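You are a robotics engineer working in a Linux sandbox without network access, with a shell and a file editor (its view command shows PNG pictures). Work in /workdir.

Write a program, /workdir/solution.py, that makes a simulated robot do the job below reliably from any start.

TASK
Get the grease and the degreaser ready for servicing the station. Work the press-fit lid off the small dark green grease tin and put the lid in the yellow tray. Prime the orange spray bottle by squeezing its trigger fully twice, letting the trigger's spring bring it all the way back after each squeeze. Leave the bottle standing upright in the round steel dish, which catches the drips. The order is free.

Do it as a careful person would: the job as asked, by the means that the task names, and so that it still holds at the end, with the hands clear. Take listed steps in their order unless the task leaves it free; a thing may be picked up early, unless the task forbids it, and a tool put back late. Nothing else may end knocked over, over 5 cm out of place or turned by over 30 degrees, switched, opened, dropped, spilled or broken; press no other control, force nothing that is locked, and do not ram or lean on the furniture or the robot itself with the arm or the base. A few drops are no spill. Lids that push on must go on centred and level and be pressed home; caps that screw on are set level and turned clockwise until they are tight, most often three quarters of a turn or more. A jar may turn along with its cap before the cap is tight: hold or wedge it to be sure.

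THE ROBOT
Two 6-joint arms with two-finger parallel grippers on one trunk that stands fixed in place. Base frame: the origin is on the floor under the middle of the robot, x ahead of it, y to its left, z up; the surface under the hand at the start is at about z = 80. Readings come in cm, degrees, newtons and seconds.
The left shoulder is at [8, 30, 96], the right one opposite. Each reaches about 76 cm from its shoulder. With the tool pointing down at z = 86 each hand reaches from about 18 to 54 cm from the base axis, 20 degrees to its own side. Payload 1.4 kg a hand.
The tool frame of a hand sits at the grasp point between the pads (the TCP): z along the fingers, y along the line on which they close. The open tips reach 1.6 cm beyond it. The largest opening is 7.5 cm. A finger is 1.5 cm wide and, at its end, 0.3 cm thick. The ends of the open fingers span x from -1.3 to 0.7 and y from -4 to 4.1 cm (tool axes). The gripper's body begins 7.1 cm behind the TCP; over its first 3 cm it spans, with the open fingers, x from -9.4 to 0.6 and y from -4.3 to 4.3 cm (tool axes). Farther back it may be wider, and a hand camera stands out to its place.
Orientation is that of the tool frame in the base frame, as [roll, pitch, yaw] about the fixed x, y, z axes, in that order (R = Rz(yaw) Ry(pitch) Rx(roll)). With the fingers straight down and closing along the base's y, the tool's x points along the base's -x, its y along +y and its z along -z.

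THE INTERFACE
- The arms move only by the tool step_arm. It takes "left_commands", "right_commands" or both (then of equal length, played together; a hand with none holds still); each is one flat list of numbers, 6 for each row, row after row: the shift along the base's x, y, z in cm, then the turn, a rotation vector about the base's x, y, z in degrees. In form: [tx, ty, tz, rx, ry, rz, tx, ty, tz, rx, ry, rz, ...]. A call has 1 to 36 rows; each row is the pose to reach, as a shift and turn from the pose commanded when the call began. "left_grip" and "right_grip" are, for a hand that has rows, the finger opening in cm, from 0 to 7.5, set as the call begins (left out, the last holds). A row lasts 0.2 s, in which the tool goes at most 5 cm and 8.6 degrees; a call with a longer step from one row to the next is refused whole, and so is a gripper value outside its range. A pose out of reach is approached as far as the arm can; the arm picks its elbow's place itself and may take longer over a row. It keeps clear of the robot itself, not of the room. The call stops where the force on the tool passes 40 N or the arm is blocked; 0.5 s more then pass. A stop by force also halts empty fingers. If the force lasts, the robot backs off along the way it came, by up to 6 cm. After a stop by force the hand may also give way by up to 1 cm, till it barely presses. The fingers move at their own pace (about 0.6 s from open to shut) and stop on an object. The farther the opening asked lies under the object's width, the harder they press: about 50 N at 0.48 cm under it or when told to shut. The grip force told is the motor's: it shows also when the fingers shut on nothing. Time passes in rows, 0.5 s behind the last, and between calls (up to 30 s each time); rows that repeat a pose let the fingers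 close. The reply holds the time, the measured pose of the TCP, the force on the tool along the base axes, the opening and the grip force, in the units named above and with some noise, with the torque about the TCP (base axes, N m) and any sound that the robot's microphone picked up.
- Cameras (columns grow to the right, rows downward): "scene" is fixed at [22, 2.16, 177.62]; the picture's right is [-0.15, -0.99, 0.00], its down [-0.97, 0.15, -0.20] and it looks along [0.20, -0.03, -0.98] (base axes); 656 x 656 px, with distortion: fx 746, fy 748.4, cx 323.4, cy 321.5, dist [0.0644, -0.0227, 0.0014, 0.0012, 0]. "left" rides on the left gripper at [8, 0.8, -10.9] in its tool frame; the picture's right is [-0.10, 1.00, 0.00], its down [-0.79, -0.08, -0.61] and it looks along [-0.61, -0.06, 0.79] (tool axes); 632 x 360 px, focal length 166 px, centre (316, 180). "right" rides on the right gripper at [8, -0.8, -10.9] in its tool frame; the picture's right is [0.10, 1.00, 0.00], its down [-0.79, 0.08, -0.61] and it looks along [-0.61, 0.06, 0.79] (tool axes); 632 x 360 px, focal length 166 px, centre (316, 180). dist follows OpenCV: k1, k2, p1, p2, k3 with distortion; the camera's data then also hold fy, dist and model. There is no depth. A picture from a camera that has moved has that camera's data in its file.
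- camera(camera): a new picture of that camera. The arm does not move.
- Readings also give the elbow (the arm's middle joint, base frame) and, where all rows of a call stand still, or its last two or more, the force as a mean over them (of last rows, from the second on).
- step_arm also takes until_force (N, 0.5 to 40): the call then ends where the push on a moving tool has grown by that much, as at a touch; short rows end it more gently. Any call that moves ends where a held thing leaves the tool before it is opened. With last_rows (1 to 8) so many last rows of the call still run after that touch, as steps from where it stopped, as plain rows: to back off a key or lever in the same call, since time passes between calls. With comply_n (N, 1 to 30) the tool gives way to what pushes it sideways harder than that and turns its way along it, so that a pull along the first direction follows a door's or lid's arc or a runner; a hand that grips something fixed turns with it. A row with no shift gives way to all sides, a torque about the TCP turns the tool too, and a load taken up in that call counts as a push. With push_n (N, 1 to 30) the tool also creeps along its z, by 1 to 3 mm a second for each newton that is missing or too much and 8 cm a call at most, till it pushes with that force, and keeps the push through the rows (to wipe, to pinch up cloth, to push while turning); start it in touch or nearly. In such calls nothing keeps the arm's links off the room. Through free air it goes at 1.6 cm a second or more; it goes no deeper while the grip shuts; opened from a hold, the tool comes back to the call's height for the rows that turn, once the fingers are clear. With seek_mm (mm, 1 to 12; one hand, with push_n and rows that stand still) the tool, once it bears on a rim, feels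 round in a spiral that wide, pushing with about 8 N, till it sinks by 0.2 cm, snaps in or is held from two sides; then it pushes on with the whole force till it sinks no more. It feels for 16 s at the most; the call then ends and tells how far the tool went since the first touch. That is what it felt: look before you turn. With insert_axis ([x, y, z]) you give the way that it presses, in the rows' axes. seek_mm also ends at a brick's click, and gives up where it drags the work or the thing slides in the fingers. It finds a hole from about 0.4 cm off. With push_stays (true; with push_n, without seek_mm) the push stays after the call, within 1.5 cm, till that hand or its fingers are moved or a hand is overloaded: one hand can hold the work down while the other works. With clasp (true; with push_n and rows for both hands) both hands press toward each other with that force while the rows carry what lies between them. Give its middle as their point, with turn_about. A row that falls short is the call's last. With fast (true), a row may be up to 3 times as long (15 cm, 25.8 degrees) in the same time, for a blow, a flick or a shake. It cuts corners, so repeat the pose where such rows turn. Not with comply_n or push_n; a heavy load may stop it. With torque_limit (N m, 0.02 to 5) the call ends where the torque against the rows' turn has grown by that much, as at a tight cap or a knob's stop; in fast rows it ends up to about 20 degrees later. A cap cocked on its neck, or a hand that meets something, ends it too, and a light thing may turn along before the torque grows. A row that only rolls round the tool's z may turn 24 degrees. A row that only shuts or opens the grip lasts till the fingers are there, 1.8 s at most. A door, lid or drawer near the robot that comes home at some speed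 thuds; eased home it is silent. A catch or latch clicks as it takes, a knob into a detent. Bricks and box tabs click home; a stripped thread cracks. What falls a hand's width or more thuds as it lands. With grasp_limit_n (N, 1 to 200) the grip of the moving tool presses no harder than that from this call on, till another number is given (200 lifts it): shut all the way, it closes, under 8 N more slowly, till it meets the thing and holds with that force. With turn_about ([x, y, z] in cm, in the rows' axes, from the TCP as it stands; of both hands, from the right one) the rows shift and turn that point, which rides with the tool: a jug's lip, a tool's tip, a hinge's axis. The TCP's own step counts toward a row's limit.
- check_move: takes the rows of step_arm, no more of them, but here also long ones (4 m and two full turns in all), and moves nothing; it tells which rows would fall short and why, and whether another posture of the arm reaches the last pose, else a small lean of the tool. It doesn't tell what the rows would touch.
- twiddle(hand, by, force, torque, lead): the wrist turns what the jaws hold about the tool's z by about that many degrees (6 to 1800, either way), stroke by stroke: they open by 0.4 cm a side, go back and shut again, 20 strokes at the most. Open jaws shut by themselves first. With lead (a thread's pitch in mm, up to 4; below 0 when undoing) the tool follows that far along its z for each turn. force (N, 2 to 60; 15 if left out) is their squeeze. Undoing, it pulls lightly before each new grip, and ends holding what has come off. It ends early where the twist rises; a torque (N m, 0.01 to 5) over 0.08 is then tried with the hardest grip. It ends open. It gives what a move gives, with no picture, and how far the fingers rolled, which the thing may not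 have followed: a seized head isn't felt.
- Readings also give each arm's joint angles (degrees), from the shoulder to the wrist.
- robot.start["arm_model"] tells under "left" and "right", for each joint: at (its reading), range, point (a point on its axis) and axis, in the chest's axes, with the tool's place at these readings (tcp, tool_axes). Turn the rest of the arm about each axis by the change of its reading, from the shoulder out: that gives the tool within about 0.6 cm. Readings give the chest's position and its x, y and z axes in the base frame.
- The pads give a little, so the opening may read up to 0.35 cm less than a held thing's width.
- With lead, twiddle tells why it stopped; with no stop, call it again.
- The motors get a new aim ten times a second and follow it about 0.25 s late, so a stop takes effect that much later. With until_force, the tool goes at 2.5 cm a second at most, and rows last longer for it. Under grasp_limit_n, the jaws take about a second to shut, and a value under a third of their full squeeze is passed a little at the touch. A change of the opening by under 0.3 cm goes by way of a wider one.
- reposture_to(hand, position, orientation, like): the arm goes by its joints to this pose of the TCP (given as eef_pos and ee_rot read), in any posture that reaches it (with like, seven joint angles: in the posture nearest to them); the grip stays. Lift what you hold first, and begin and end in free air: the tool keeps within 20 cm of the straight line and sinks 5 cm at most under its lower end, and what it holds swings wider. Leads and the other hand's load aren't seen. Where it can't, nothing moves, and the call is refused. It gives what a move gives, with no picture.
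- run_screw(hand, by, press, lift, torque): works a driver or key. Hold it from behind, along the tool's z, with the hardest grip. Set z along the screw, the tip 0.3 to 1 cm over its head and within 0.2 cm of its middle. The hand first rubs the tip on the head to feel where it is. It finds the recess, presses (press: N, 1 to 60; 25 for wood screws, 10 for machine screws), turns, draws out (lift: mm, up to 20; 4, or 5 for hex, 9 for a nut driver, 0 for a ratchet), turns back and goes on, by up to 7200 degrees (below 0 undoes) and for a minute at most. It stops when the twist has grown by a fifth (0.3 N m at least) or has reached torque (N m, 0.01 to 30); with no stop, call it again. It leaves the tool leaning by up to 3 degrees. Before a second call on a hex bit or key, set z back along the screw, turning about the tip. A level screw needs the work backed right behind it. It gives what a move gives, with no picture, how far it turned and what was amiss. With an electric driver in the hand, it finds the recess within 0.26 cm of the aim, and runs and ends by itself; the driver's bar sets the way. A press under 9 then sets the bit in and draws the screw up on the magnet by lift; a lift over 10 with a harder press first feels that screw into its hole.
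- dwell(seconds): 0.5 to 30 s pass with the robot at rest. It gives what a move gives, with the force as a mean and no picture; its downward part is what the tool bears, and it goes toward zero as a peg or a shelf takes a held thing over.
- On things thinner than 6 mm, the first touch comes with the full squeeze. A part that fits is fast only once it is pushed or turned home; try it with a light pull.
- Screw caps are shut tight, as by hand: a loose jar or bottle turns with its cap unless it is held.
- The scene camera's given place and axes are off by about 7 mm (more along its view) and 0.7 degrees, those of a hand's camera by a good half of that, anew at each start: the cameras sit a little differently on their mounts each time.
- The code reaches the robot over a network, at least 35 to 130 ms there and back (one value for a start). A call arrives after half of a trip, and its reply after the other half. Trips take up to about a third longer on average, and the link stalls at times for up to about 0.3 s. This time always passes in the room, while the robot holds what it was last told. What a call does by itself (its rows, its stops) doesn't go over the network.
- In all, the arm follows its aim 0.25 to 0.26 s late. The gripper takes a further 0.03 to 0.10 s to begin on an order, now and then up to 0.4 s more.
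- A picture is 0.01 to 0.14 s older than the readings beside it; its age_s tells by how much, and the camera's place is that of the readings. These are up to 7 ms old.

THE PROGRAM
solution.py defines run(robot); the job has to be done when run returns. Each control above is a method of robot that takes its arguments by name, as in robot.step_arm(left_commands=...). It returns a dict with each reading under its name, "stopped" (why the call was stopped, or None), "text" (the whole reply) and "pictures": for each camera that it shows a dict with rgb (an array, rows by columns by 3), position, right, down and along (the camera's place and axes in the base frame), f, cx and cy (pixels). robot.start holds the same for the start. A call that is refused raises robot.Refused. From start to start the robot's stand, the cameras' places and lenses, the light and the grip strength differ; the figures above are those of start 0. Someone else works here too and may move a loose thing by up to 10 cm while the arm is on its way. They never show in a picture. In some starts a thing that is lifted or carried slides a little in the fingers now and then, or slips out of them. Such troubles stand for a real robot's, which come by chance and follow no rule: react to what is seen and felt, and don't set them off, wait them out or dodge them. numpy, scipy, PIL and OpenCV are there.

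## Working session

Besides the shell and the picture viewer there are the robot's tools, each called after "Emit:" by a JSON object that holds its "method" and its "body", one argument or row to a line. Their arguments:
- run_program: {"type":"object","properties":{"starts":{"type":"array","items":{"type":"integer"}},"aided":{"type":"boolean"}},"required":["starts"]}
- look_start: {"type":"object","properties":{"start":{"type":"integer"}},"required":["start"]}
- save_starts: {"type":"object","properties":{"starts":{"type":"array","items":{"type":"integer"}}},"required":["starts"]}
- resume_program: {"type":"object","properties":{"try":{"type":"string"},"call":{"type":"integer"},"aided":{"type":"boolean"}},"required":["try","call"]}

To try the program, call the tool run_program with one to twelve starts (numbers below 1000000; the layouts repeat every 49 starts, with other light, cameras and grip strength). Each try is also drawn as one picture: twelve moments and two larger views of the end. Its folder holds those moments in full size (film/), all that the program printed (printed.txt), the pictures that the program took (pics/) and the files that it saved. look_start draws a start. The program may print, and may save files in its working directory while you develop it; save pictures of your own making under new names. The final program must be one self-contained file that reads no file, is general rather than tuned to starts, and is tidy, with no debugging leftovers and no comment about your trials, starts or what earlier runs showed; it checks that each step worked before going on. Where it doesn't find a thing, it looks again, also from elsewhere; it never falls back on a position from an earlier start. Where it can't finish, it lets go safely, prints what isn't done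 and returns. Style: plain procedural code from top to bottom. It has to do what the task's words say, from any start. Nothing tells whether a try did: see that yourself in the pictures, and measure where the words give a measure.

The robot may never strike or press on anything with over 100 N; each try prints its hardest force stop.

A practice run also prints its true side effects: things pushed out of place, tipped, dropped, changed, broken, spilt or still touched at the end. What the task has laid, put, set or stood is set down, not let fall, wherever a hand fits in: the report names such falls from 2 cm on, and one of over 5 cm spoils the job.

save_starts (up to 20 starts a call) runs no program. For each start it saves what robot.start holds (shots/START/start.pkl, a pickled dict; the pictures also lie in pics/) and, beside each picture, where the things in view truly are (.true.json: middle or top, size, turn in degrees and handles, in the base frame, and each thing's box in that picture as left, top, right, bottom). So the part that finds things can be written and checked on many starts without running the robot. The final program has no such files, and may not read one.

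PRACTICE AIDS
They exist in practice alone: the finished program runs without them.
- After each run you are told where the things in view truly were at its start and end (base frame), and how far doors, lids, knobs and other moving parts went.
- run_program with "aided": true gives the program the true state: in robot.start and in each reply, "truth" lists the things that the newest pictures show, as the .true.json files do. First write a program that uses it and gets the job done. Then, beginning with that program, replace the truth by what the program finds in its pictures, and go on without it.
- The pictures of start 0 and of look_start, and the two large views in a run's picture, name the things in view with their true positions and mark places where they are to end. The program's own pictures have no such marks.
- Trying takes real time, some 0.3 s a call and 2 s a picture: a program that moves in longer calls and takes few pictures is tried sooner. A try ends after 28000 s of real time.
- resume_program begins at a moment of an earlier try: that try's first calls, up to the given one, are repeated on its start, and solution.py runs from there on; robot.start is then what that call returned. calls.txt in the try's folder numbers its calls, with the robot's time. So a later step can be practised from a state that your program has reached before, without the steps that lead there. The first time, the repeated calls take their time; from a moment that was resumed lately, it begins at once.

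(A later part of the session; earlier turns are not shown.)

```bash
cd /workdir; cut -c1-270 runs/009_start0/printed.txt
```

```text
see#0 t 58.4 r orange [ 48.14 -24.39  80.47] d [-0.01  0.08  0.03] [-0.21  0.33  0.59] 0.95 tip [ 1.41  3.58 14.46] {'centre': [47.7, -22.4, 92.6], 'yaw': -85.0, 'tilt': 0} {'centre': [47.4, -19.3, 99.4], 'now': -0.0}
see#1 t 62.3 r orange [ 48.15 -24.2   80.55] d [0.02 0.18 0.09] [ 0.23 -0.41 -0.26] 0.86 tip [ 1.33  1.12 14.26] {'centre': [47.7, -22.4, 92.6], 'yaw': -85.0, 'tilt': 0} {'centre': [47.4, -19.3, 99.4], 'now': -0.0}
== height 14.4
-0.8 [ 1.4   0.93 14.52] [-0.26  0.06  0.05] [ 0.38  0.06  0.02  0.14 -0.1   0.1 ] ({'centre': [47.7, -22.4, 92.6], 'yaw': -85.0, 'tilt': 0}, {'centre': [47.4, -19.3, 99.4], 'now': -0.0})
-0.4 [ 1.49  0.36 14.37] [-0.09 -0.06  0.15] [ 0.34  0.07  0.05  0.24 -0.04 -0.06] ({'centre': [47.7, -22.4, 92.6], 'yaw': -85.0, 'tilt': 0}, {'centre': [47.4, -19.3, 99.4], 'now': -0.0})
0.0 [ 1.54  0.02 14.44] [ 0.04 -0.25 -0.24] [0.37 0.03 0.02 0.19 0.21 0.19] ({'centre': [47.7, -22.4, 92.6], 'yaw': -85.0, 'tilt': 0}, {'centre': [47.4, -19.3, 99.4], 'now': -0.0})
0.4 [ 1.51 -0.44 14.64] [ 0.01 -0.32 -0.24] [ 0.32 -0.02 -0.2   0.18  0.53  0.43] ({'centre': [47.7, -22.4, 92.6], 'yaw': -85.0, 'tilt': 0}, {'centre': [47.4, -19.3, 99.4], 'now': -0.0})
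0.8 [ 1.57 -0.83 14.42] [-0.02  0.08  0.15] [ 0.3  -0.09 -0.22  0.2   0.44  0.28] ({'centre': [47.7, -22.4, 92.6], 'yaw': -85.0, 'tilt': 0}, {'centre': [47.4, -19.3, 99.4], 'now': -0.0})
1.2 [ 1.47 -1.16 14.45] [-0.05  0.03  0.15] [ 0.33 -0.05 -0.27  0.25  0.41  0.13] ({'centre': [47.7, -22.4, 92.6], 'yaw': -85.0, 'tilt': 0}, {'centre': [47.4, -19.3, 99.4], 'now': -0.0})
1.6 [ 1.52 -1.7  14.44] [ 0.02 -0.06  0.05] [ 0.24 -0.1  -0.3   0.23  0.47  0.08] ({'centre': [47.7, -22.4, 92.6], 'yaw': -85.0, 'tilt': 0}, {'centre': [47.4, -19.3, 99.4], 'now': -0.0})
2.0 [ 1.5  -1.91 14.36] [-0.03  0.07  0.05] [ 0.33 -0.08 -0.27  0.26  0.4   0.03] ({'centre': [47.7, -22.4, 92.6], 'yaw': -85.0, 'tilt': 0}, {'centre': [47.4, -19.3, 99.4], 'now': -0.0})
2.4 [ 1.42 -2.28 14.16] [ 0.23  0.33 -0.27] [ 0.44  0.03 -0.05  0.03  0.07  0.3 ] ({'centre': [47.7, -22.4, 92.6], 'yaw': -85.0, 'tilt': 0}, {'centre': [47.5, -19.3, 99.4], 'now': -0.0})
2.8 [ 1.54 -2.82 14.26] [ 0.09  0.49 -0.07] [ 0.44 -0.01  0.08 -0.05 -0.42  0.37] ({'centre': [47.9, -22.4, 92.7], 'yaw': -82.0, 'tilt': 1}, {'centre': [47.6, -19.3, 99.4], 'now': -0.0})
out
2.0 [ 1.57 -2.45 14.18] [0.01 0.37 0.03] [ 0.02 -0.14  0.32 -0.07 -0.78  0.34]
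1.2 [ 1.49 -1.17 14.55] [ 0.16 -0.23 -0.05] [ 0.04 -0.13  0.17 -0.23 -0.55  0.38]
0.4 [ 1.53 -0.44 14.47] [ 0.17 -0.22  0.05] [ 0.01 -0.18  0.12 -0.39 -0.33  0.33]
-0.4 [ 1.44  0.31 14.72] [-0.08 -0.56  0.07] [-0.1  -0.16 -0.18 -0.32  0.23  0.26]
-1.2 [ 1.47  1.3  14.15] [-0.23  0.13  0.05] [-0.   -0.09  0.05 -0.09  0.11  0.22]
-2.0 [ 1.46  1.93 14.84] [ 0.06 -0.78  0.08] [-0.1  -0.09 -0.36 -0.15  0.89  0.14]
-2.8 [ 1.53  2.84 14.28] [-0.18  0.21  0.24] [-0.05 -0.1  -0.24  0.03  0.68 -0.11]
see#12 t 82.3 r orange [ 48.26 -24.35  80.44] d [ 0.11 -0.15 -0.11] [-0.05  0.36  4.27] 0.95 tip [ 1.87  3.43 15.25] {'centre': [47.8, -22.4, 92.6], 'yaw': -81.0, 'tilt': 0} {'centre': [47.3, -19.4, 99.4], 'now': -0.0}
see#13 t 84.7 r orange [ 48.34 -24.37  80.51] d [ 0.08 -0.02  0.07] [0.3  0.05 0.57] 0.91 tip [ 1.63  1.24 14.79] {'centre': [47.8, -22.4, 92.6], 'yaw': -81.0, 'tilt': 0} {'centre': [47.3, -19.4, 99.4], 'now': -0.0}
== height 15.0
-0.8 [ 1.4   0.78 15.12] [-0.02 -0.26  0.09] [ 0.31 -0.06 -0.21 -0.1   0.42  0.36] ({'centre': [47.8, -22.4, 92.6], 'yaw': -81.0, 'tilt': 0}, {'centre': [47.3, -19.4, 99.4], 'now': -0.0})
-0.4 [ 1.55  0.42 14.9 ] [-0.07  0.09  0.18] [ 0.34 -0.09 -0.11 -0.03  0.33  0.18] ({'centre': [47.8, -22.4, 92.6], 'yaw': -81.0, 'tilt': 0}, {'centre': [47.3, -19.4, 99.4], 'now': -0.0})
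0.0 [ 1.49  0.02 15.23] [-0.04 -0.32  0.3 ] [ 0.35 -0.08 -0.34  0.02  0.65 -0.12] ({'centre': [47.8, -22.4, 92.6], 'yaw': -81.0, 'tilt': 0}, {'centre': [47.3, -19.4, 99.4], 'now': -0.0})
0.4 [ 1.39 -0.42 14.98] [-0.11  0.03 -0.12] [ 0.3   0.02 -0.33  0.12  0.63 -0.  ] ({'centre': [47.8, -22.4, 92.6], 'yaw': -81.0, 'tilt': 0}, {'centre': [47.3, -19.4, 99.4], 'now': -0.0})
0.8 [ 1.55 -0.68 14.94] [-0.07  0.1  -0.12] [ 0.43 -0.   -0.28  0.19  0.53  0.12] ({'centre': [47.8, -22.4, 92.6], 'yaw': -81.0, 'tilt': 0}, {'centre': [47.3, -19.4, 99.4], 'now': -0.0})
1.2 [ 1.49 -1.25 15.08] [-0.03 -0.05 -0.11] [ 0.38 -0.02 -0.35  0.22  0.57  0.23] ({'centre': [47.8, -22.4, 92.6], 'yaw': -81.0, 'tilt': 0}, {'centre': [47.4, -19.4, 99.4], 'now': -0.0})
1.6 [ 1.46 -1.58 14.94] [-0.14  0.18 -0.12] [ 0.39  0.03 -0.3   0.36  0.39  0.35] ({'centre': [47.9, -22.4, 92.7], 'yaw': -81.0, 'tilt': 1}, {'centre': [47.5, -19.4, 99.4], 'now': -0.0})
out
0.8 [ 1.47 -1.18 14.6 ] [0.09 0.58 0.06] [ 0.02 -0.    0.1   0.27 -0.19  0.29]
0.0 [ 1.61 -0.06 15.26] [ 0.17 -0.34  0.09] [-0.01 -0.14 -0.14  0.1   0.15  0.21]
-0.8 [ 1.59  0.78 14.77] [0.11 0.22 0.07] [-0.   -0.21  0.09 -0.   -0.07  0.13]
-1.6 [ 1.36  1.58 15.49] [ 0.21 -0.79  0.01] [-0.07 -0.11 -0.38 -0.21  0.72  0.12]
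-2.4 [ 1.53  2.48 14.74] [ 0.02  0.26 -0.03] [ 0.02 -0.1  -0.13 -0.23  0.46  0.15]
see#21 t 100.9 r orange [ 48.37 -24.36  80.44] d [ 0.03  0.01 -0.07] [ 0.17 -0.79 -2.15] 0.97 tip [ 1.41  3.51 15.65] {'centre': [47.8, -22.4, 92.6], 'yaw': -81.0, 'tilt': 0} {'centre': [47.3, -19.4, 99.4], 'now': -0.0}
see#22 t 104.8 r orange [ 48.21 -24.4   80.51] d [-0.16 -0.04  0.07] [-0.38  1.1   1.98] 0.90 tip [ 1.46  1.14 15.66] {'centre': [47.8, -22.4, 92.6], 'yaw': -81.0, 'tilt': 0} {'centre': [47.3, -19.4, 99.4], 'now': -0.0}
== height 15.6
-0.8 [ 1.59  1.04 15.28] [ 0.38  0.01 -0.26] [ 0.31 -0.04 -0.02 -0.05  0.26  0.42] ({'centre': [47.8, -22.4, 92.6], 'yaw': -81.0, 'tilt': 0}, {'centre': [47.3, -19.4, 99.4], 'now': -0.0})
-0.4 [ 1.5   0.39 15.87] [ 0.09 -0.31  0.06] [ 0.29 -0.07 -0.27 -0.14  0.58  0.36] ({'centre': [47.8, -22.4, 92.6], 'yaw': -81.0, 'tilt': 0}, {'centre': [47.3, -19.4, 99.4], 'now': -0.0})
0.0 [ 1.52  0.05 15.38] [-0.08  0.43  0.13] [ 0.36 -0.05 -0.06 -0.06  0.15  0.23] ({'centre': [47.8, -22.4, 92.6], 'yaw': -81.0, 'tilt': 0}, {'centre': [47.3, -19.4, 99.4], 'now': -0.0})
0.4 [ 1.49 -0.36 15.7 ] [ 0.   -0.04  0.05] [ 0.39 -0.05 -0.17 -0.06  0.19  0.18] ({'centre': [47.8, -22.4, 92.6], 'yaw': -81.0, 'tilt': 0}, {'centre': [47.3, -19.4, 99.4], 'now': -0.0})
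0.8 [ 1.53 -0.76 15.46] [-0.03  0.31  0.23] [ 0.43 -0.05 -0.04 -0.03 -0.12 -0.05] ({'centre': [47.8, -22.4, 92.6], 'yaw': -81.0, 'tilt': 0}, {'centre': [47.3, -19.4, 99.4], 'now': -0.0})
1.2 [ 1.51 -1.2  15.41] [-0.05  0.08 -0.26] [ 0.44 -0.05  0.15  0.01 -0.2   0.2 ] ({'centre': [47.9, -22.4, 92.7], 'yaw': -80.0, 'tilt': 1}, {'centre': [47.5, -19.4, 99.4], 'now': -0.0})
out
0.4 [ 1.42 -0.78 15.44] [0.06 0.26 0.03] [ 0.06 -0.05  0.32 -0.04 -0.45  0.17]
-0.4 [ 1.48  0.23 16.2 ] [ 0.08 -0.85  0.08] [-0.13 -0.11 -0.24 -0.12  0.4   0.09]
-1.2 [ 1.61  1.26 15.43] [-0.12  0.15  0.04] [-0.03 -0.19 -0.08  0.01  0.25  0.05]
-2.0 [ 1.41  1.89 16.01] [-0.01 -0.52 -0.13] [-0.18 -0.17 -0.48  0.01  0.77  0.18]
-2.8 [ 1.53  2.93 15.28] [-0.13  0.34 -0.16] [-0.03 -0.15 -0.17  0.14  0.43  0.34]
see#29 t 119.6 r orange [ 48.33 -24.35  80.44] d [ 0.12  0.05 -0.08] [ 0.26 -0.6  -0.17] 0.96 tip [ 1.47  3.56 16.34] {'centre': [47.8, -22.4, 92.6], 'yaw': -80.0, 'tilt': 0} {'centre': [47.2, -19.4, 99.4], 'now': -0.0}
see#30 t 122.3 r orange [ 48.43 -24.3   80.54] d [0.11 0.05 0.1 ] [ 0.17 -1.08 -2.96] 0.93 tip [ 1.52  1.14 16.17] {'centre': [47.8, -22.4, 92.6], 'yaw': -80.0, 'tilt': 0} {'centre': [47.2, -19.4, 99.4], 'now': -0.0}
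== height 16.2
-0.8 [ 1.5   0.74 16.14] [0.07 0.23 0.32] [ 0.34 -0.01  0.16  0.18 -0.33 -0.21] ({'centre': [47.8, -22.4, 92.6], 'yaw': -80.0, 'tilt': 0}, {'centre': [47.2, -19.4, 99.4], 'now': -0.0})
-0.4 [ 1.45  0.32 16.6 ] [ 0.09 -0.74 -0.34] [ 0.24 -0.01 -0.23  0.09  0.41  0.14] ({'centre': [47.8, -22.4, 92.6], 'yaw': -80.0, 'tilt': 0}, {'centre': [47.2, -19.4, 99.4], 'now': -0.0})
0.0 [ 1.51  0.11 16.  ] [-0.04  0.2  -0.28] [ 0.36  0.01 -0.03  0.12  0.2   0.41] ({'centre': [47.8, -22.4, 92.6], 'yaw': -80.0, 'tilt': 0}, {'centre': [47.2, -19.4, 99.4], 'now': -0.0})
0.4 [ 1.56 -0.39 16.33] [ 0.05 -0.29  0.14] [ 0.37 -0.05 -0.15  0.07  0.49  0.27] ({'centre': [47.8, -22.4, 92.6], 'yaw': -80.0, 'tilt': 0}, {'centre': [47.3, -19.4, 99.4], 'now': -0.0})
0.8 [ 1.47 -0.75 16.14] [-0.08  0.05 -0.07] [ 0.42 -0.01 -0.09  0.16  0.45  0.34] ({'centre': [47.8, -22.4, 92.6], 'yaw': -80.0, 'tilt': 0}, {'centre': [47.3, -19.4, 99.4], 'now': -0.0})
1.2 [ 1.5  -1.22 16.17] [-0.08  0.05 -0.07] [ 0.4  -0.01 -0.07  0.24  0.4   0.41] ({'centre': [48.1, -22.4, 92.7], 'yaw': -80.0, 'tilt': 2}, {'centre': [47.7, -19.3, 99.5], 'now': -0.0})
out
0.4 [ 1.54 -0.86 16.14] [-0.06  0.11  0.03] [-0.05 -0.14  0.    0.3   0.29  0.38]
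-0.4 [ 1.5   0.36 16.59] [ 0.02 -0.43  0.05] [-0.09 -0.17 -0.37  0.27  0.72  0.34]
-1.2 [ 1.52  1.24 15.75] [0.11 0.61 0.01] [-0.04 -0.16  0.06  0.17  0.11  0.33]
-2.0 [ 1.45  1.98 16.65] [ 0.31 -0.55 -0.05] [-0.08 -0.14 -0.37 -0.14  0.66  0.39]
-2.8 [ 1.54  2.79 16.04] [0.03 0.4  0.02] [-0.08 -0.16 -0.22 -0.16  0.27  0.37]
```

```bash
cd /workdir; ls; ls dev runs; wc -l dev/*.py; cat dev/a_vision.py
```

```text
dev
m0.png
m1.png
pics
runs
shots
solution.py
start0
summ.py
z.png
z2.png
dev:
a_vision.py
b_arm.py
c_main.py
e1.py
e2.py
e3.py
e4.py
e5.py
fing.py
fits.py
kin.py
lib0.py
mk.py
models.py
scene.py
t_bot.py
t_fit.py
t_fit2.py
t_reach.py
ut.py
vis.py
zoom.py

runs:
003_start0
004_start0
005_start0
006_start0
007_start0
008_start0
009_start0
  196 dev/a_vision.py
  138 dev/b_arm.py
  218 dev/c_main.py
   24 dev/e1.py
   56 dev/e2.py
   56 dev/e3.py
   10 dev/e4.py
   17 dev/e5.py
   57 dev/fing.py
   16 dev/fits.py
   35 dev/kin.py
   35 dev/lib0.py
   18 dev/mk.py
   11 dev/models.py
   85 dev/scene.py
   51 dev/t_bot.py
   17 dev/t_fit.py
   11 dev/t_fit2.py
   17 dev/t_reach.py
   31 dev/ut.py
  121 dev/vis.py
    8 dev/zoom.py
 1228 total
import cv2
import numpy as np
from scipy.ndimage import map_coordinates
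from scipy.optimize import least_squares
from scipy.spatial.transform import Rotation

def turn(v):
    return Rotation.from_rotvec(np.asarray(v,float), degrees=True).as_matrix()

def project(cam, points):
    rel = np.asarray(points, float) - cam["position"]
    depth = np.maximum(rel @ cam["along"], 0.5)
    x, y = rel @ cam["right"] / depth, rel @ cam["down"] / depth
    if "dist" in cam:
        k1, k2, p1, p2, k3 = cam["dist"]
        r2 = np.minimum(x * x + y * y, 1.0)
        gain = 1 + r2 * (k1 + r2 * (k2 + r2 * k3))
        x, y = (x * gain + 2 * p1 * x * y + p2 * (r2 + 2 * x * x),
                y * gain + 2 * p2 * x * y + p1 * (r2 + 2 * y * y))
    return np.stack([x * cam["f"] + cam["cx"] - 0.5, y * cam.get("fy", cam["f"]) + cam["cy"] - 0.5], -1)

def sample(image, pixels):
    return cv2.remap(image, pixels[..., 0].astype("f4"), pixels[..., 1].astype("f4"), cv2.INTER_LINEAR)

def edge_offsets(cam, mask, pixels, normals, reach):
    """Distance along each normal to the nearest place where the mask ends (NaN where it does not)."""
    steps = np.arange(-reach - 2, reach + 2.01, 0.5)
    track = pixels[:, None] + steps[:, None] * normals[:, None]
    inside = sample(mask.astype("f4"), track) > 0.5
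    ends = inside[:, 3:-5] & inside[:, 1:-7] & ~inside[:, 4:-4] & ~inside[:, 7:-1]
    middles = steps[3:-5] + 0.25
    coarse = middles[np.argmin(np.where(ends, np.abs(middles), 99), 1)]
    fine = coarse[:, None] + np.arange(-2.25, 2.3, 0.5)
    colours = sample(cam["rgb"].astype("f4"), pixels[:, None] + fine[..., None] * normals[:, None])
    change = np.linalg.norm(np.diff(colours, axis=1), axis=2) ** 2 + 1e-6
    offsets = (change * (fine[:, 1:] - 0.25)).sum(1) / change.sum(1)
    return np.where(ends.any(1), offsets, np.nan)


def ring(z, radius, other=None, squareness=2.0):
    angle = np.linspace(0, 2 * np.pi, 32, endpoint=False)
    c, s = np.cos(angle), np.sin(angle)
    size = (np.abs(c) ** squareness + np.abs(s) ** squareness) ** (-1 / squareness)
    return np.c_[radius * c * size, (other or radius) * s * size, np.full(32, z)]

def solid(*rings):
    return np.vstack([ring(*r) for r in rings])

def slab(profile, half_width):
    return np.array([[x, y, z] for x, z in profile for y in (-half_width, half_width)], float)

def hull_of(cam, points):
    return cv2.convexHull(project(cam, points).astype("f4"))[:, 0]

def depth_inside(hull, pixels):
    """How far each pixel lies inside a convex outline (below zero outside)."""
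    edge = np.roll(hull, -1, 0) - hull
    inward = np.c_[-edge[:, 1], edge[:, 0]] / (np.linalg.norm(edge, axis=1, keepdims=True) + 1e-9)
    return ((pixels[:, None] - hull) * inward).sum(2).min(1)

def outline(cam, parts, place, rot, covers=()):
    """Model points on the visible outline of a union of convex parts, their pixels and outward normals."""
    hulls = [hull_of(cam, part @ rot.T + place) for part in parts]
    covers = [hull_of(cam, cover) for cover in covers]
    height, width = cam["rgb"].shape[:2]
    found = []
    for k, part in enumerate(parts):
        pixels = project(cam, part @ rot.T + place)
        order = cv2.convexHull(pixels.astype("f4"), returnPoints=False)[:, 0]
        after = np.roll(order, -1)
        edge = pixels[after] - pixels[order]
        length = np.linalg.norm(edge, axis=1) + 1e-9
        run = np.r_[0, np.cumsum(length)]
        marks = np.linspace(0, run[-1], int(np.clip(run[-1] / 2, 8, 2000)), endpoint=False)
        side = np.searchsorted(run, marks, "right") - 1
        share = ((marks - run[side]) / length[side])[:, None]
        points = part[order[side]] * (1 - share) + part[after[side]] * share
        normals = np.c_[edge[side, 1], -edge[side, 0]] / length[side, None]
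        rows = np.c_[points, project(cam, points @ rot.T + place), normals]
        rows = rows[(rows[:, 3:5] > 3).all(1) & (rows[:, 3:5] < [width - 4, height - 4]).all(1)]
        rows = rows[::1 + len(rows) // 130]
        for hull in hulls[:k] + hulls[k + 1:]:
            rows = rows[depth_inside(hull, rows[:, 3:5] + 0.7 * rows[:, 5:]) < 0]
        for hull in covers:
            rows = rows[depth_inside(hull, rows[:, 3:5]) < -2]
        found.append(rows)
    found = np.vstack(found)
    return found[:, :3], found[:, 3:5], found[:, 5:]

def fit_outline(cam, mask, parts, place, rot, spread, covers=(), own=(), reaches=(12, 8, 5, 3, 2)):
    """Move a model till its outline lies on the mask's edge; gives place, turn and the share that fits."""
    change, spread = np.zeros(6), np.asarray(spread, float)
    for reach in reaches:
        at, turned = place + change[:3], turn(change[3:]) @ rot
        points, pixels, normals = outline(cam, parts, at, turned, list(covers) + [o @ turned.T + at for o in own])
        if len(points) < 12:
            return place, rot, 0.0
        offsets = edge_offsets(cam, mask, pixels, normals, reach)
        hit = np.isfinite(offsets)
        if hit.sum() < 10:
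            return place, rot, 0.0
        points, normals, edge = points[hit], normals[hit], (pixels + normals * offsets[:, None])[hit]
        def misfit(c):
            gaps = ((project(cam, points @ (turn(c[3:]) @ rot).T + place + c[:3]) - edge) * normals).sum(1)
            soft = reach / 4
            return np.r_[soft * np.sign(gaps) * np.sqrt(np.log1p((gaps / soft) ** 2)), 1.5 * c / spread]
        result = least_squares(misfit, change, x_scale=np.minimum(spread, [1, 1, 1, 5, 5, 5]), max_nfev=15)
        change = result.x
    good = (np.abs(result.fun[:-6]) < 0.7).sum() / len(hit)
    return place + change[:3], turn(change[3:]) @ rot, good

def colour_mask(cam, name):
    rgb = cv2.GaussianBlur(cam["rgb"], (0, 0), 0.7).astype("f4")
    grey = rgb[::4, ::4].reshape(-1, 3)
    grey = grey[(grey.min(1) > 0.7 * grey.max(1)) & (grey.max(1) < 245) & (grey.max(1) > 40)]
    rgb /= np.median(grey / grey.mean(1, keepdims=True), axis=0).astype("f4")
    hue, sat, val = cv2.split(cv2.cvtColor(rgb / 255, cv2.COLOR_RGB2HSV))
    if name == "orange":
        return (hue > 10) & (hue < 41) & (sat > (0.2 if "dist" in cam else 0.4)) & (val > 0.2)
    if name == "yellow":
        return (hue > 41) & (hue < 65) & (sat > 0.4) & (val > 0.2)
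    return (hue > 80) & (hue < 165) & (sat * val > 0.018) & (sat > 0.06)

BENCH=80.0
BOTTLE = [solid((0.1, 3.8, 2.25, 2.55), (0.6, 4.11, 2.6, 2.55), (7.8, 4.11, 2.6, 2.55), (8.65, 3.88, 2.35, 2.55), (14.0, 1.31)),
          solid((13.8, 1.31), (16.6, 1.31)), solid((16.4, 1.6), (18.25, 1.6)), solid((18.0, 0.95), (20.0, 0.95)),
          slab([(4.4, 20.77), (5.75, 20.77), (5.75, 22.16), (4.4, 22.16)], 0.75),
          slab([(3.2, 20.3), (3.9, 20.3), (4.65, 17.45), (3.95, 17.45)], 0.55),
          slab([(4.65, 17.45), (3.95, 17.45), (3.73, 15.55), (4.33, 15.55)], 0.55)]
HEAD = [slab([(-1.5, 19.8), (1.3, 19.8), (4.4, 20.5), (4.4, 22.5), (-1.5, 22.5)], 1.2),
        slab([(-1.5, 19.8), (-1.5, 22.5), (-2.8, 22), (-3.9, 19.2), (-3.2, 18.9)], 1.2)]
TIN=[solid((0,2.25),(5,2.25)),solid((4.3,2.35),(5.2,2.35))]
TRAY=[slab([(-5.6,0),(5.6,0),(5.6,1.2),(-5.6,1.2)],5.6)]

def grid(half, step):
    axes = [np.arange(-int(h / step), int(h / step) + 1) * step for h in half]
    return np.stack(np.meshgrid(*axes, indexing="ij"), -1).reshape(-1, len(half))

def search(cam, mask, parts, place, rot, half, step, own=()):
    """Try a grid of shifts; gives the place where the model's outline best parts mask from background."""
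    points, _, normals = outline(cam, parts, place, rot, [o @ rot.T + place for o in own])
    if len(points) < 12:
        return 0.0, place
    pick = np.linspace(0, len(points) - 1, 90).astype(int)
    points = points[pick] @ rot.T + place
    across = 0.5 * normals[pick] @ np.array([cam["right"], cam["down"]])
    scale = cam["f"] / max((points.mean(0) - cam["position"]) @ cam["along"], 5)
    soft = cv2.GaussianBlur(mask.astype("f4"), (0, 0), 0.4 * step * scale)
    shifts = grid(half, step)[:, None]
    score = (sample(soft, project(cam, points - across + shifts)) - sample(soft, project(cam, points + across + shifts))).mean(1)
    return score.max(), place + shifts[score.argmax(), 0]

def on_level(cam, pixel, z):
    point = np.array([45.0, 0.0, z])
    for _ in range(8):
        at = project(cam, point + np.array([[0, 0, 0], [1, 0, 0], [0, 1, 0]]))
        point[:2] += np.clip(np.linalg.solve((at[1:] - at[0]).T, pixel - at[0]), -25, 25)
    return point

def find_coloured(cam, colour, parts, yaws, own=()):
    mask = cv2.morphologyEx(colour_mask(cam, colour).astype("u1"), cv2.MORPH_CLOSE, np.ones((5, 5), "u1"))
    count, _, stats, middles = cv2.connectedComponentsWithStats(mask)
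    best = (0.0, None, 0.0)
    for k in range(1, count):
        place = on_level(cam, middles[k], BENCH + parts[0][:, 2].mean())
        place[2] = BENCH
        area = stats[k, 4] / cv2.contourArea(hull_of(cam, parts[0] + place))
        if not (0.3 < area < 2.5 and 25 < place[0] < 75 and abs(place[1]) < 48):
            continue
        _, place, yaw = max((search(cam, mask, parts, place, turn([0, 0, yaw]), (3, 3, 0), 0.6, own) + (yaw,) for yaw in yaws), key=lambda s: s[0])
        near = [yaw] if len(yaws) == 1 else yaw + np.arange(-10, 10.1, 2)
        found = max((search(cam, mask, parts, place, turn([0, 0, yaw]), (0.8, 0.8, 0), 0.2, own) + (yaw,) for yaw in near), key=lambda s: s[0])
        best = max(best, found, key=lambda s: s[0])
    return best

def top_view(cam, z):
    """The picture redrawn on a level at 4 px a cm; rows run along x from 20 and columns along y from -56."""
    x, y = np.meshgrid(20 + np.arange(256) / 4, -56 + np.arange(448) / 4, indexing="ij")
    return sample(cv2.GaussianBlur(cam["rgb"], (0, 0), 0.6), project(cam, np.stack([x, y, np.full_like(x, z)], -1))).astype("f4")

def find_dish(cam):
    """The place whose rim and floor circles run best along the picture's edges."""
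    dx, dy = np.mgrid[-34:35, -34:35] / 4
    radius, angle = np.hypot(dx, dy), 2 * np.arctan2(dy, dx)
    grey = np.log(cam["rgb"].mean(2, dtype="f4") + 20)
    fine = dict(cam, rgb=grey - cv2.GaussianBlur(grey, (0, 0), 3))
    score = 0
    for height, size in ((4.2, 7.4), (0.2, 6.2)):
        view = top_view(fine, BENCH + height)
        gx, gy = cv2.Sobel(view, -1, 0, 1) / 8, cv2.Sobel(view, -1, 1, 0) / 8
        xx, yy, xy = (cv2.GaussianBlur(g, (0, 0), 0.8) for g in (gx * gx, gy * gy, gx * gy))
        band = np.exp(-((radius - size) / 0.2) ** 2)
        for field, wave in ((xx - yy, np.cos(angle)), (2 * xy, np.sin(angle))):
            score += cv2.filter2D(field / (xx + yy + 0.02 ** 2), -1, band * wave / band.sum()) / 2
    row, column = np.unravel_index(score.argmax(), score.shape)
    return score.max(), np.array([20 + row / 4, -56 + column / 4, BENCH]), 0.0
```

```bash
cd /workdir; cat dev/b_arm.py; cat dev/c_main.py
```

```text
import pickle #DBG
np.set_printoptions(precision=2,suppress=True,linewidth=200) #DBG
LOG=[] #DBG
def show(h,tag=''): #DBG
    r=now; print(f"{tag:10s}",h[0],'t',r['time_s'],'p',r[h+'_eef_pos'],'F',r[h+'_force'],'T',r[h+'_torque'],'w',r[h+'_gripper_width'],r[h+'_grip_force'],'q',np.round(np.array(r[h+'_joint angles'])[[0,1,3,4,5,6]]).astype(int).tolist(),r['stopped'] or '',[l for l in r['text'].split('\n') if not l.startswith(('left_','right_','chest','time_s')) and 'joints allow' not in l] or '') #DBG
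def truth(name): #DBG
    for x in now.get('truth') or []: #DBG
        if x['name']==name: return {k:v for k,v in x.items() if k in('centre','yaw','tilt','now')} #DBG
UP = np.array([0.0, 0.0, 1.0])
now, mounts, aims = {}, {}, {}

class Trouble(Exception):
    pass

def pose(hand):
    return (np.array(now[hand + "_eef_pos"], float),
            Rotation.from_euler("xyz", now[hand + "_ee_rot"], degrees=True).as_matrix())

def opening(hand):
    return now[hand + "_gripper_width"]

def facing(heading, tilt):
    """Tool axes: fingers tilted up from straight down by tilt, towards heading, closing level."""
    return turn([0, 0, heading]) @ turn([0, -tilt, 0]) @ np.diag([-1.0, 1.0, -1.0])

def play(robot, hand, rows, grip=None, **options):
    options[hand + "_commands"] = [float(x) for x in np.ravel(rows)]
    if grip is not None:
        options[hand + "_grip"] = float(grip)
    now.update(robot.step_arm(**options))
    aims[hand] = aims[hand][0] + rows[-1][:3], turn(rows[-1][3:]) @ aims[hand][1]
    if 'reach' in now['text'] or 'heard' in now['text']: show(hand,'note') #DBG
    if now["stopped"]:
        aims[hand] = pose(hand)
        show(hand,'STOP') #DBG
        raise Trouble(f"the {hand} arm was stopped: {now['stopped']}")

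def shift(robot, hand, by, spin=(0, 0, 0), pace=3.5, rest=0, **options):
    step = np.r_[by, spin].astype(float)
    count = int(np.clip(np.ceil(max(np.linalg.norm(by) / pace, np.linalg.norm(spin) / min(7, 3 * pace))), 1, 36 - rest))
    play(robot, hand, np.minimum(np.arange(1, count + rest + 1) / count, 1)[:, None] * step, **options)

def move(robot, hand, place, rot=None, **options):
    here, turned = pose(hand)
    spin = np.zeros(3) if rot is None else Rotation.from_matrix(rot @ turned.T).as_rotvec(degrees=True)
    shift(robot, hand, np.asarray(place) - here, spin, **options)

def lag(hand):
    """How far the commanded pose lies from the measured one, as a shift and a turn."""
    place, rot = pose(hand)
    return np.r_[aims[hand][0] - place, Rotation.from_matrix(aims[hand][1] @ rot.T).as_rotvec(degrees=True)]

def settle(robot, hand, place, rot, within=0.15, **options):
    """Move, then make up for what friction and sag have left."""
    for _ in range(4):
        move(robot, hand, place, rot, **options)
        if np.linalg.norm(pose(hand)[0] - place) < within:
            break
    if np.linalg.norm(pose(hand)[0] - place) > .3: print('   settle',hand,pose(hand)[0]-place,Rotation.from_matrix(rot @ pose(hand)[1].T).as_rotvec(degrees=True)) #DBG

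def grip(robot, hand, width, force=200, rest=3):
    shift(robot, hand, np.zeros(3), grip=width, grasp_limit_n=force, rest=rest)

def hand_camera(hand, rgb, place, rot):
    mount = mounts[hand]
    return dict(mount, rgb=rgb, position=place + rot @ mount["position"],
                **{axis: rot @ mount[axis] for axis in ("right", "down", "along")})

def look(robot, name):
    reply = robot.camera(camera=name)
    if 'truth' in reply: now['truth']=reply['truth'] #DBG
    cam = reply["pictures"][name]
    if name != "scene":
        cam = hand_camera(name, cam["rgb"], *pose(name))
    LOG.append((name,{k:v for k,v in cam.items() if k!='rgb'},{k:v for k,v in now.items() if k not in('pictures','arm_model')},cam['rgb'])) #DBG
    return cam

def finger_edges(width):
    """Points on the fingers' outline in tool axes, each with a second point further out."""
    lines = [((0.6, 0.25, 1.6), (0.6, 0.72, -1.05), 10, 0.15, 0.95, 1), ((0.6, 0.72, -1.05), (0.6, 2.38, -5), 14, 0.05, 0.9, 1),
             ((-0.7, 0.03, 1.6), (-2.1, 0.01, -0.3), 7, 0.1, 1, -1), ((-2.1, 0.01, -0.3), (-5.5, 0.21, -4.3), 7, 0.1, 0.6, -1)]
    points, along, out = [], [], []
    for side in (-1, 1):
        for a, b, count, first, last, way in lines:
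            a, b = (np.array([x, side * (width / 2 + y), z]) for x, y, z in (a, b))
            points += [a + (b - a) * share for share in np.linspace(first, last, count)]
            along += [b - a] * count
            out += [[0, side * way, 0]] * count
        points += [[0.6, side * (width / 2 + y), 1.6] for y in (0.06, 0.1, 0.14)]
        along += [[0, 1, 0]] * 3
        out += [[0, 0, 1]] * 3
    return np.array(points), np.array(along), np.array(out)

def calibrate(hand, picture):
    """Find from the fingers' outline where the hand's camera sits on its mount."""
    place, rot = pose(hand)
    cam = dict(picture, position=rot.T @ (picture["position"] - place),
               **{axis: rot.T @ picture[axis] for axis in ("right", "down", "along")})
    value = cv2.GaussianBlur(cam["rgb"], (0, 0), 0.7).max(2)
    dark = value < 1.5 * np.median(value[280:320, 270:360]) + 12
    points, along, out = finger_edges(opening(hand))
    pixels = project(cam, points)
    normals = (project(cam, points + 0.01 * along) - pixels)[:, ::-1] * [1, -1]
    normals *= np.sign((normals * (project(cam, points + 0.1 * out) - pixels)).sum(1))[:, None] / np.linalg.norm(normals, axis=1)[:, None]
    shifts = grid((1.4, 1.4, 1.4), 0.15)
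    tried, soft = project(cam, points + shifts[:, None]), cv2.GaussianBlur(dark.astype("f4"), (0, 0), 1)
    error = shifts[(sample(soft, tried - 2 * normals) - sample(soft, tried + 2 * normals)).mean(1).argmax()]
    for reach in (3, 2):
        pixels = project(cam, points + error)
        offsets = edge_offsets(cam, dark, pixels, normals, reach)
        hit, edge = np.isfinite(offsets), pixels + normals * offsets[:, None]
        error = least_squares(lambda e: np.r_[((project(cam, points + e) - edge) * normals).sum(1)[hit], e / 2],
                              error, loss="cauchy", f_scale=0.5).x
    mounts[hand] = dict(cam, position=cam["position"] - error)
    print('calib',hand,error,hit.mean()) #DBG
    return hit.mean() > 0.7

def finger_blades(hand):
    """The two fingers as convex bodies in the base frame."""
    place, rot = pose(hand)
    corners = np.array([[0.6, 0, 1.6], [-0.7, 0, 1.6], [0.6, 0.25, 1.6], [0.6, 0, -6.5], [0.6, 2.6, -5], [-7, 0, -6.5], [-7, 2.6, -6.5]])
    return [(corners + [0, opening(hand) / 2, 0]) * [1, side, 1] @ rot.T + place for side in (-1, 1)]

def sight(cam, hand, colour, parts, place, rot, half, lean, own=(), yaws=(0,)):
    """Find a thing near its expected pose in a hand camera's picture."""
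    mask = colour_mask(cam, colour)
    _, place = search(cam, mask, parts, place, rot, half, 0.5, own)
    middle = np.array([0, 0, np.vstack(parts)[:, 2].mean()])
    parts, own = [part - middle for part in parts], [part - middle for part in own]
    fits = []
    for yaw in yaws:
        fit = place + rot @ middle, rot @ turn([0, 0, yaw])
        for _ in range(1 if len(yaws) == 1 else 3):
            fit = fit_outline(cam, mask, parts, *fit[:2], [3, 3, 3, lean, lean, lean], finger_blades(hand), own)
        fits.append(fit)
    place, rot, good = max(fits, key=lambda fit: fit[2])
    return place - rot @ middle, rot, good

SHOULDER = {"left": np.array([6.0, 30.0, 0.0]), "right": np.array([6.0, -30.0, 0.0])}
PARK = {"left": ([31, 34, 99], facing(0, 25)), "right": ([33, -34, 100], facing(0, 80))}
DISH_FLOOR, DISH_RIM = 1.4, 4.2

def bearing(hand, place):
    return np.degrees(np.arctan2(*(place - SHOULDER[hand])[1::-1]))

def distance(hand, place):
    return np.linalg.norm((place - SHOULDER[hand])[:2])

def holds(hand):
    return opening(hand) > 2.5 and now[hand + "_grip_force"] > 10

def in_hand(hand, place, rot):
    here, turned = pose(hand)
    return turned.T @ (place - here), turned.T @ rot

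def carried(hand, hold):
    here, turned = pose(hand)
    return here + turned @ hold[0], turned @ hold[1]

def pose_for(hold, place, rot):
    turned = rot @ hold[1].T
    return place - turned @ hold[0], turned

def survey(robot, thing):
    cam = look(robot, "scene")
    score, place, yaw = {"bottle": lambda: find_coloured(cam, "orange", BOTTLE, range(0, 360, 15), HEAD),
                         "tin": lambda: find_coloured(cam, "green", TIN, [0]),
                         "tray": lambda: find_coloured(cam, "yellow", TRAY, range(-45, 45, 15)),
                         "dish": lambda: find_dish(cam)}[thing]()
    print('survey',thing,'%.2f'%score,place,yaw,truth({'bottle':'degreaser bottle','tin':'grease tin','tray':'reject tray','dish':'steel parts dish'}[thing])) #DBG
    if score < 0.3:
        raise Trouble(f"the {thing} was not found")
    return place, turn([0, 0, yaw])

def see(robot, hand, colour, parts, place, rot, half, lean=5, own=(), yaws=(0,)):
    cam = look(robot, hand)
    p0,r0=place,rot #DBG
    place, rot, good = sight(cam, hand, colour, parts, place, rot, half, lean, own, yaws)
    p,r=pose(hand); LOG[-1][1]['fit']=(parts,place,rot) #DBG
    print(f'see#{len(LOG)-1} t',now['time_s'],hand[0],colour,place,'d',place-p0,Rotation.from_matrix(rot@r0.T).as_rotvec(degrees=True),'%.2f'%good,'tip',rot.T@(p+1.6*r[:,2]-place),*[truth(n) for n in {'orange':['degreaser bottle','degreaser bottle trigger'],'green':['grease tin','grease tin lid'],'yellow':['reject tray']}[colour]]) #DBG
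    if good < 0.45:
        raise Trouble(f"the {hand} camera did not find the {colour} thing where it was expected")
    return place, rot

def see_bottle(robot, place, rot, half=(1.5, 1.5, 1.5)):
    return see(robot, "right", "orange", BOTTLE, place, rot, half, 5, HEAD, (0, -12, 12))

def bottle_grasp(place, rot, along, back):
    way = rot[:, 1] * np.sign(rot[:, 1] @ (place - SHOULDER["right"]))
    return place + along * rot[:, 0] + 15.5 * rot[:, 2] - (0.45 + back) * way, np.c_[-rot[:, 2], np.cross(rot[:, 2], way), way]

def align(robot, place, rot, along, back, within=0.3, **options):
    for _ in range(5):
        settle(robot, "right", *bottle_grasp(place, rot, along, back), **options)
        place, rot = see_bottle(robot, place, rot)
        here, turned = pose("right")
        if np.linalg.norm((bottle_grasp(place, rot, along, back)[0] - here) @ turned * [0.5, 1, 0.5]) < within:
            break
    return place, rot

def reach_bottle(robot, place, rot, along, width):
    place, rot = align(robot, place, rot, along, 4, 0.8, grip=width)
    place, rot = align(robot, place, rot, along, 2.4)
    return align(robot, place, rot, along, 0, pace=0.6)

def back_off(robot, hand, by):
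    shift(robot, hand, -by * pose(hand)[1][:, 2], pace=1.5)

def carry_bottle(robot, hold, place, rot, within, pace):
    for _ in range(3):
        settle(robot, "right", *pose_for(hold, place, rot), within=within, pace=pace)
        seen = see_bottle(robot, *carried("right", hold))
        slid = np.linalg.norm(seen[0] - carried("right", hold)[0])
        hold = in_hand("right", *seen)
        if slid < 0.6:
            break
    return hold

def stand_bottle_in_dish(robot):
    spot, rot = survey(robot, "bottle")
    move(robot, "right", *bottle_grasp(spot, rot, 0, 9))
    place, rot = see_bottle(robot, spot, rot, (4, 4, 3))
    place, rot = reach_bottle(robot, place, rot, 0, 4.7)
    grip(robot, "right", 0, 40, rest=5)
    show('right','grip') #DBG
    if not 2.8 < opening("right") < 3.7:
        raise Trouble("the fingers missed the bottle's collar")
    place, rot = see_bottle(robot, place, rot)
    hold, unloaded = in_hand("right", place, rot), lag("right")
    for height in (1.5, 3):
        move(robot, "right", *pose_for(hold, place + height * UP, rot), pace=1)
    hold = carry_bottle(robot, hold, place + 6.5 * UP, rot, 0.5, 1)
    dish, _ = survey(robot, "dish")
    goal = place + dish - spot - 1.2 * rot[:, 0] + DISH_FLOOR * UP
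    hold = carry_bottle(robot, hold, goal + 5 * UP, rot, 0.5, 1.5)
    survey(robot, "dish") #DBG
    hold = carry_bottle(robot, hold, goal + 1.0 * UP, rot, 0.3, 0.8)
    load = lag("right") - unloaded
    show('right','low'); print(load) #DBG
    shift(robot, "right", (goal - carried("right", hold)[0]) * UP - load[:3], -load[3:], pace=0.5)
    show('right','down') #DBG
    place, rot = see_bottle(robot, *carried("right", hold))
    for width in (3.6, 4.1, 4.7):
        grip(robot, "right", width, rest=0)
    show('right','open') #DBG
    place, rot = align(robot, *see_bottle(robot, place, rot), 0, 0, pace=0.6)
    back_off(robot, "right", 4)
    show('right','back') #DBG
    return see_bottle(robot, place, rot)

def prime_bottle(robot, place, rot):
    place, rot = reach_bottle(robot, place, rot, 1.5, 7.5)
    for k in range(2):
        grip(robot, "right", 6.7, rest=0)
        shift(robot, "right", -0.4 * rot[:, 0], pace=0.08, rest=3, grip=0, grasp_limit_n=30)
        show('right','squeeze') #DBG
        see_bottle(robot, place, rot) #DBG
        for width in (5.7, 6.2, 6.8, 7.5):
            shift(robot, "right", 0.25 * rot[:, 0], grip=width, grasp_limit_n=200)
            show('right','open') #DBG
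        place, rot = align(robot, *see_bottle(robot, place, rot), 1.5, 0, pace=0.6)
    back_off(robot, "right", 9)
    see_bottle(robot, place, rot)

def tin_grasp(place, rot, azimuth, tilt, height, depth, back=0):
    tool = rot @ facing(azimuth, tilt)
    return place + height * rot[:, 2] - (1.6 - depth + back) * tool[:, 2], tool

def blades_on(hand, place, rot):
    return [(blade - place) @ rot for blade in finger_blades(hand)]

def take_tin(robot, hand, parts, place, rot, grasp, own=(), width=7.5):
    move(robot, hand, *tin_grasp(place, rot, *grasp, 8), grip=width)
    place, rot = see(robot, hand, "green", parts, place, rot, (4, 4, 3), 4, own)
    for back in (3.5, 0):
        settle(robot, hand, *tin_grasp(place, rot, *grasp, back), pace=1)
        place, rot = see(robot, hand, "green", parts, place, rot, (1, 1, 1), 3, own)
    grip(robot, hand, 0, 40, rest=5)
    show(hand,'grip') #DBG
    if not 4.1 < opening(hand) < 4.9:
        raise Trouble("the fingers missed the tin")
    return see(robot, hand, "green", parts, place, rot, (1, 1, 1), 3, own)

def open_tin(robot):
    spot, _ = survey(robot, "tin")
    tilt = np.clip(35 + 2 * (distance("left", spot) - 62), 35, 55)
    home = take_tin(robot, "left", TIN, spot, turn([0, 0, bearing("left", spot)]), (0, tilt, 4.0, 0))
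    hold = in_hand("left", *home)
    for share in np.linspace(0, 1, 21):
        work = home[0] + share * np.r_[[44, 6] - home[0][:2], 0]
        if distance("left", work) < 52 and distance("right", work) < 63:
            break
    work[2] += 6.5
    rot = turn([0, 0, bearing("right", work)]) @ turn([0, 15, 0]) @ turn([0, 0, -90])
    move(robot, "left", *pose_for(hold, home[0] + 3 * UP, home[1]), pace=1)
    settle(robot, "left", *pose_for(hold, work, rot), within=0.4, pace=1.5)
    place, rot = see(robot, "left", "green", TIN, *carried("left", hold), (1, 1, 1), 3)
    move(robot, "right", [30, -10, 98], facing(40, 70))
    held = take_tin(robot, "right", TIN, place, rot, (90, 85, 1.5, 0.9), blades_on("left", place, rot))
    hold_right = in_hand("right", *held)
    look(robot,'scene') #DBG
    grip(robot, "right", 0, rest=0)
    for k in range(8):
        shift(robot, "left", 1.5 * rot[:, 2], pace=0.5)
        show('left','pull'); show('right'); look(robot,'left'); print(now['left_ee_rot'],now['right_ee_rot'],truth('grease tin'),truth('grease tin lid')) #DBG
        gap = (carried("left", hold)[0] - carried("right", hold_right)[0] - place + held[0]) @ rot[:, 2]
        print('gap',gap) #DBG
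        if gap > 3:
            break
    tray, tray_rot = survey(robot, "tray")
    lid_rot = turn([0, 0, bearing("left", tray)])
    tray = tray + home[0] - spot
    move(robot, "left", *pose_for(hold, tray + 8 * UP, lid_rot), pace=2)
    settle(robot, "left", *pose_for(hold, tray + 2 * UP, lid_rot), within=0.5)
    tray, tray_rot = see(robot, "left", "yellow", TRAY, tray, tray_rot, (4, 4, 1), 4)
    settle(robot, "left", *pose_for(hold, tray - 3.3 * UP, lid_rot), pace=0.8)
    show('left','lid down'); look(robot,'left'); print(truth('grease tin lid')) #DBG
    grip(robot, "left", 5.6, rest=1)
    shift(robot, "left", 6 * UP, pace=1.5)
    look(robot,'left'); print(truth('grease tin lid')) #DBG
    move(robot, "left", *pose_for(hold, tray + 8 * UP, lid_rot), grip=7.5)
    there, turned = carried("right", hold_right)
    place, rot = there + place - held[0], turned @ held[1].T @ rot
    place, rot = take_tin(robot, "left", TIN[:1], place, rot, (0, tilt, 3.7, 0), blades_on("right", there, turned), 6.5)
    hold = in_hand("left", place, rot)
    grip(robot, "right", 7.5, rest=1)
    back_off(robot, "right", 8)
    move(robot, "right", [30, -10, 98], facing(40, 70))
    settle(robot, "left", *pose_for(hold, home[0] + 1.5 * UP, home[1]), within=0.4, pace=1.5)
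    hold = in_hand("left", *see(robot, "left", "green", TIN[:1], *carried("left", hold), (1, 1, 1), 3))
    settle(robot, "left", *pose_for(hold, home[0] - 0.1 * UP, home[1]), pace=0.5)
    show('left','tin down'); look(robot,'left'); print(truth('grease tin')) #DBG
    grip(robot, "left", 6.5, rest=1)
    back_off(robot, "left", 6)
    move(robot, "left", *PARK["left"])
    move(robot, "right", *PARK["right"])
    look(robot,'scene') #DBG

def run(robot):
    now.update(robot.start)
    for hand in ("left", "right"):
        aims[hand] = pose(hand)
        calibrate(hand, robot.start["pictures"][hand])
    try:
        move(robot, "left", *PARK["left"])
        move(robot, "right", [33, -34, 99], facing(0, 15))
        move(robot, "right", *PARK["right"])
        survey(robot,'dish') #DBG
        prime_bottle(robot, *stand_bottle_in_dish(robot))
        move(robot, "right", *PARK["right"])
        open_tin(robot)
    except Trouble as why:
        print("Not done:", why)
        look(robot,'scene') #DBG
    finally: pickle.dump(LOG,open('log.pkl','wb')) #DBG
```

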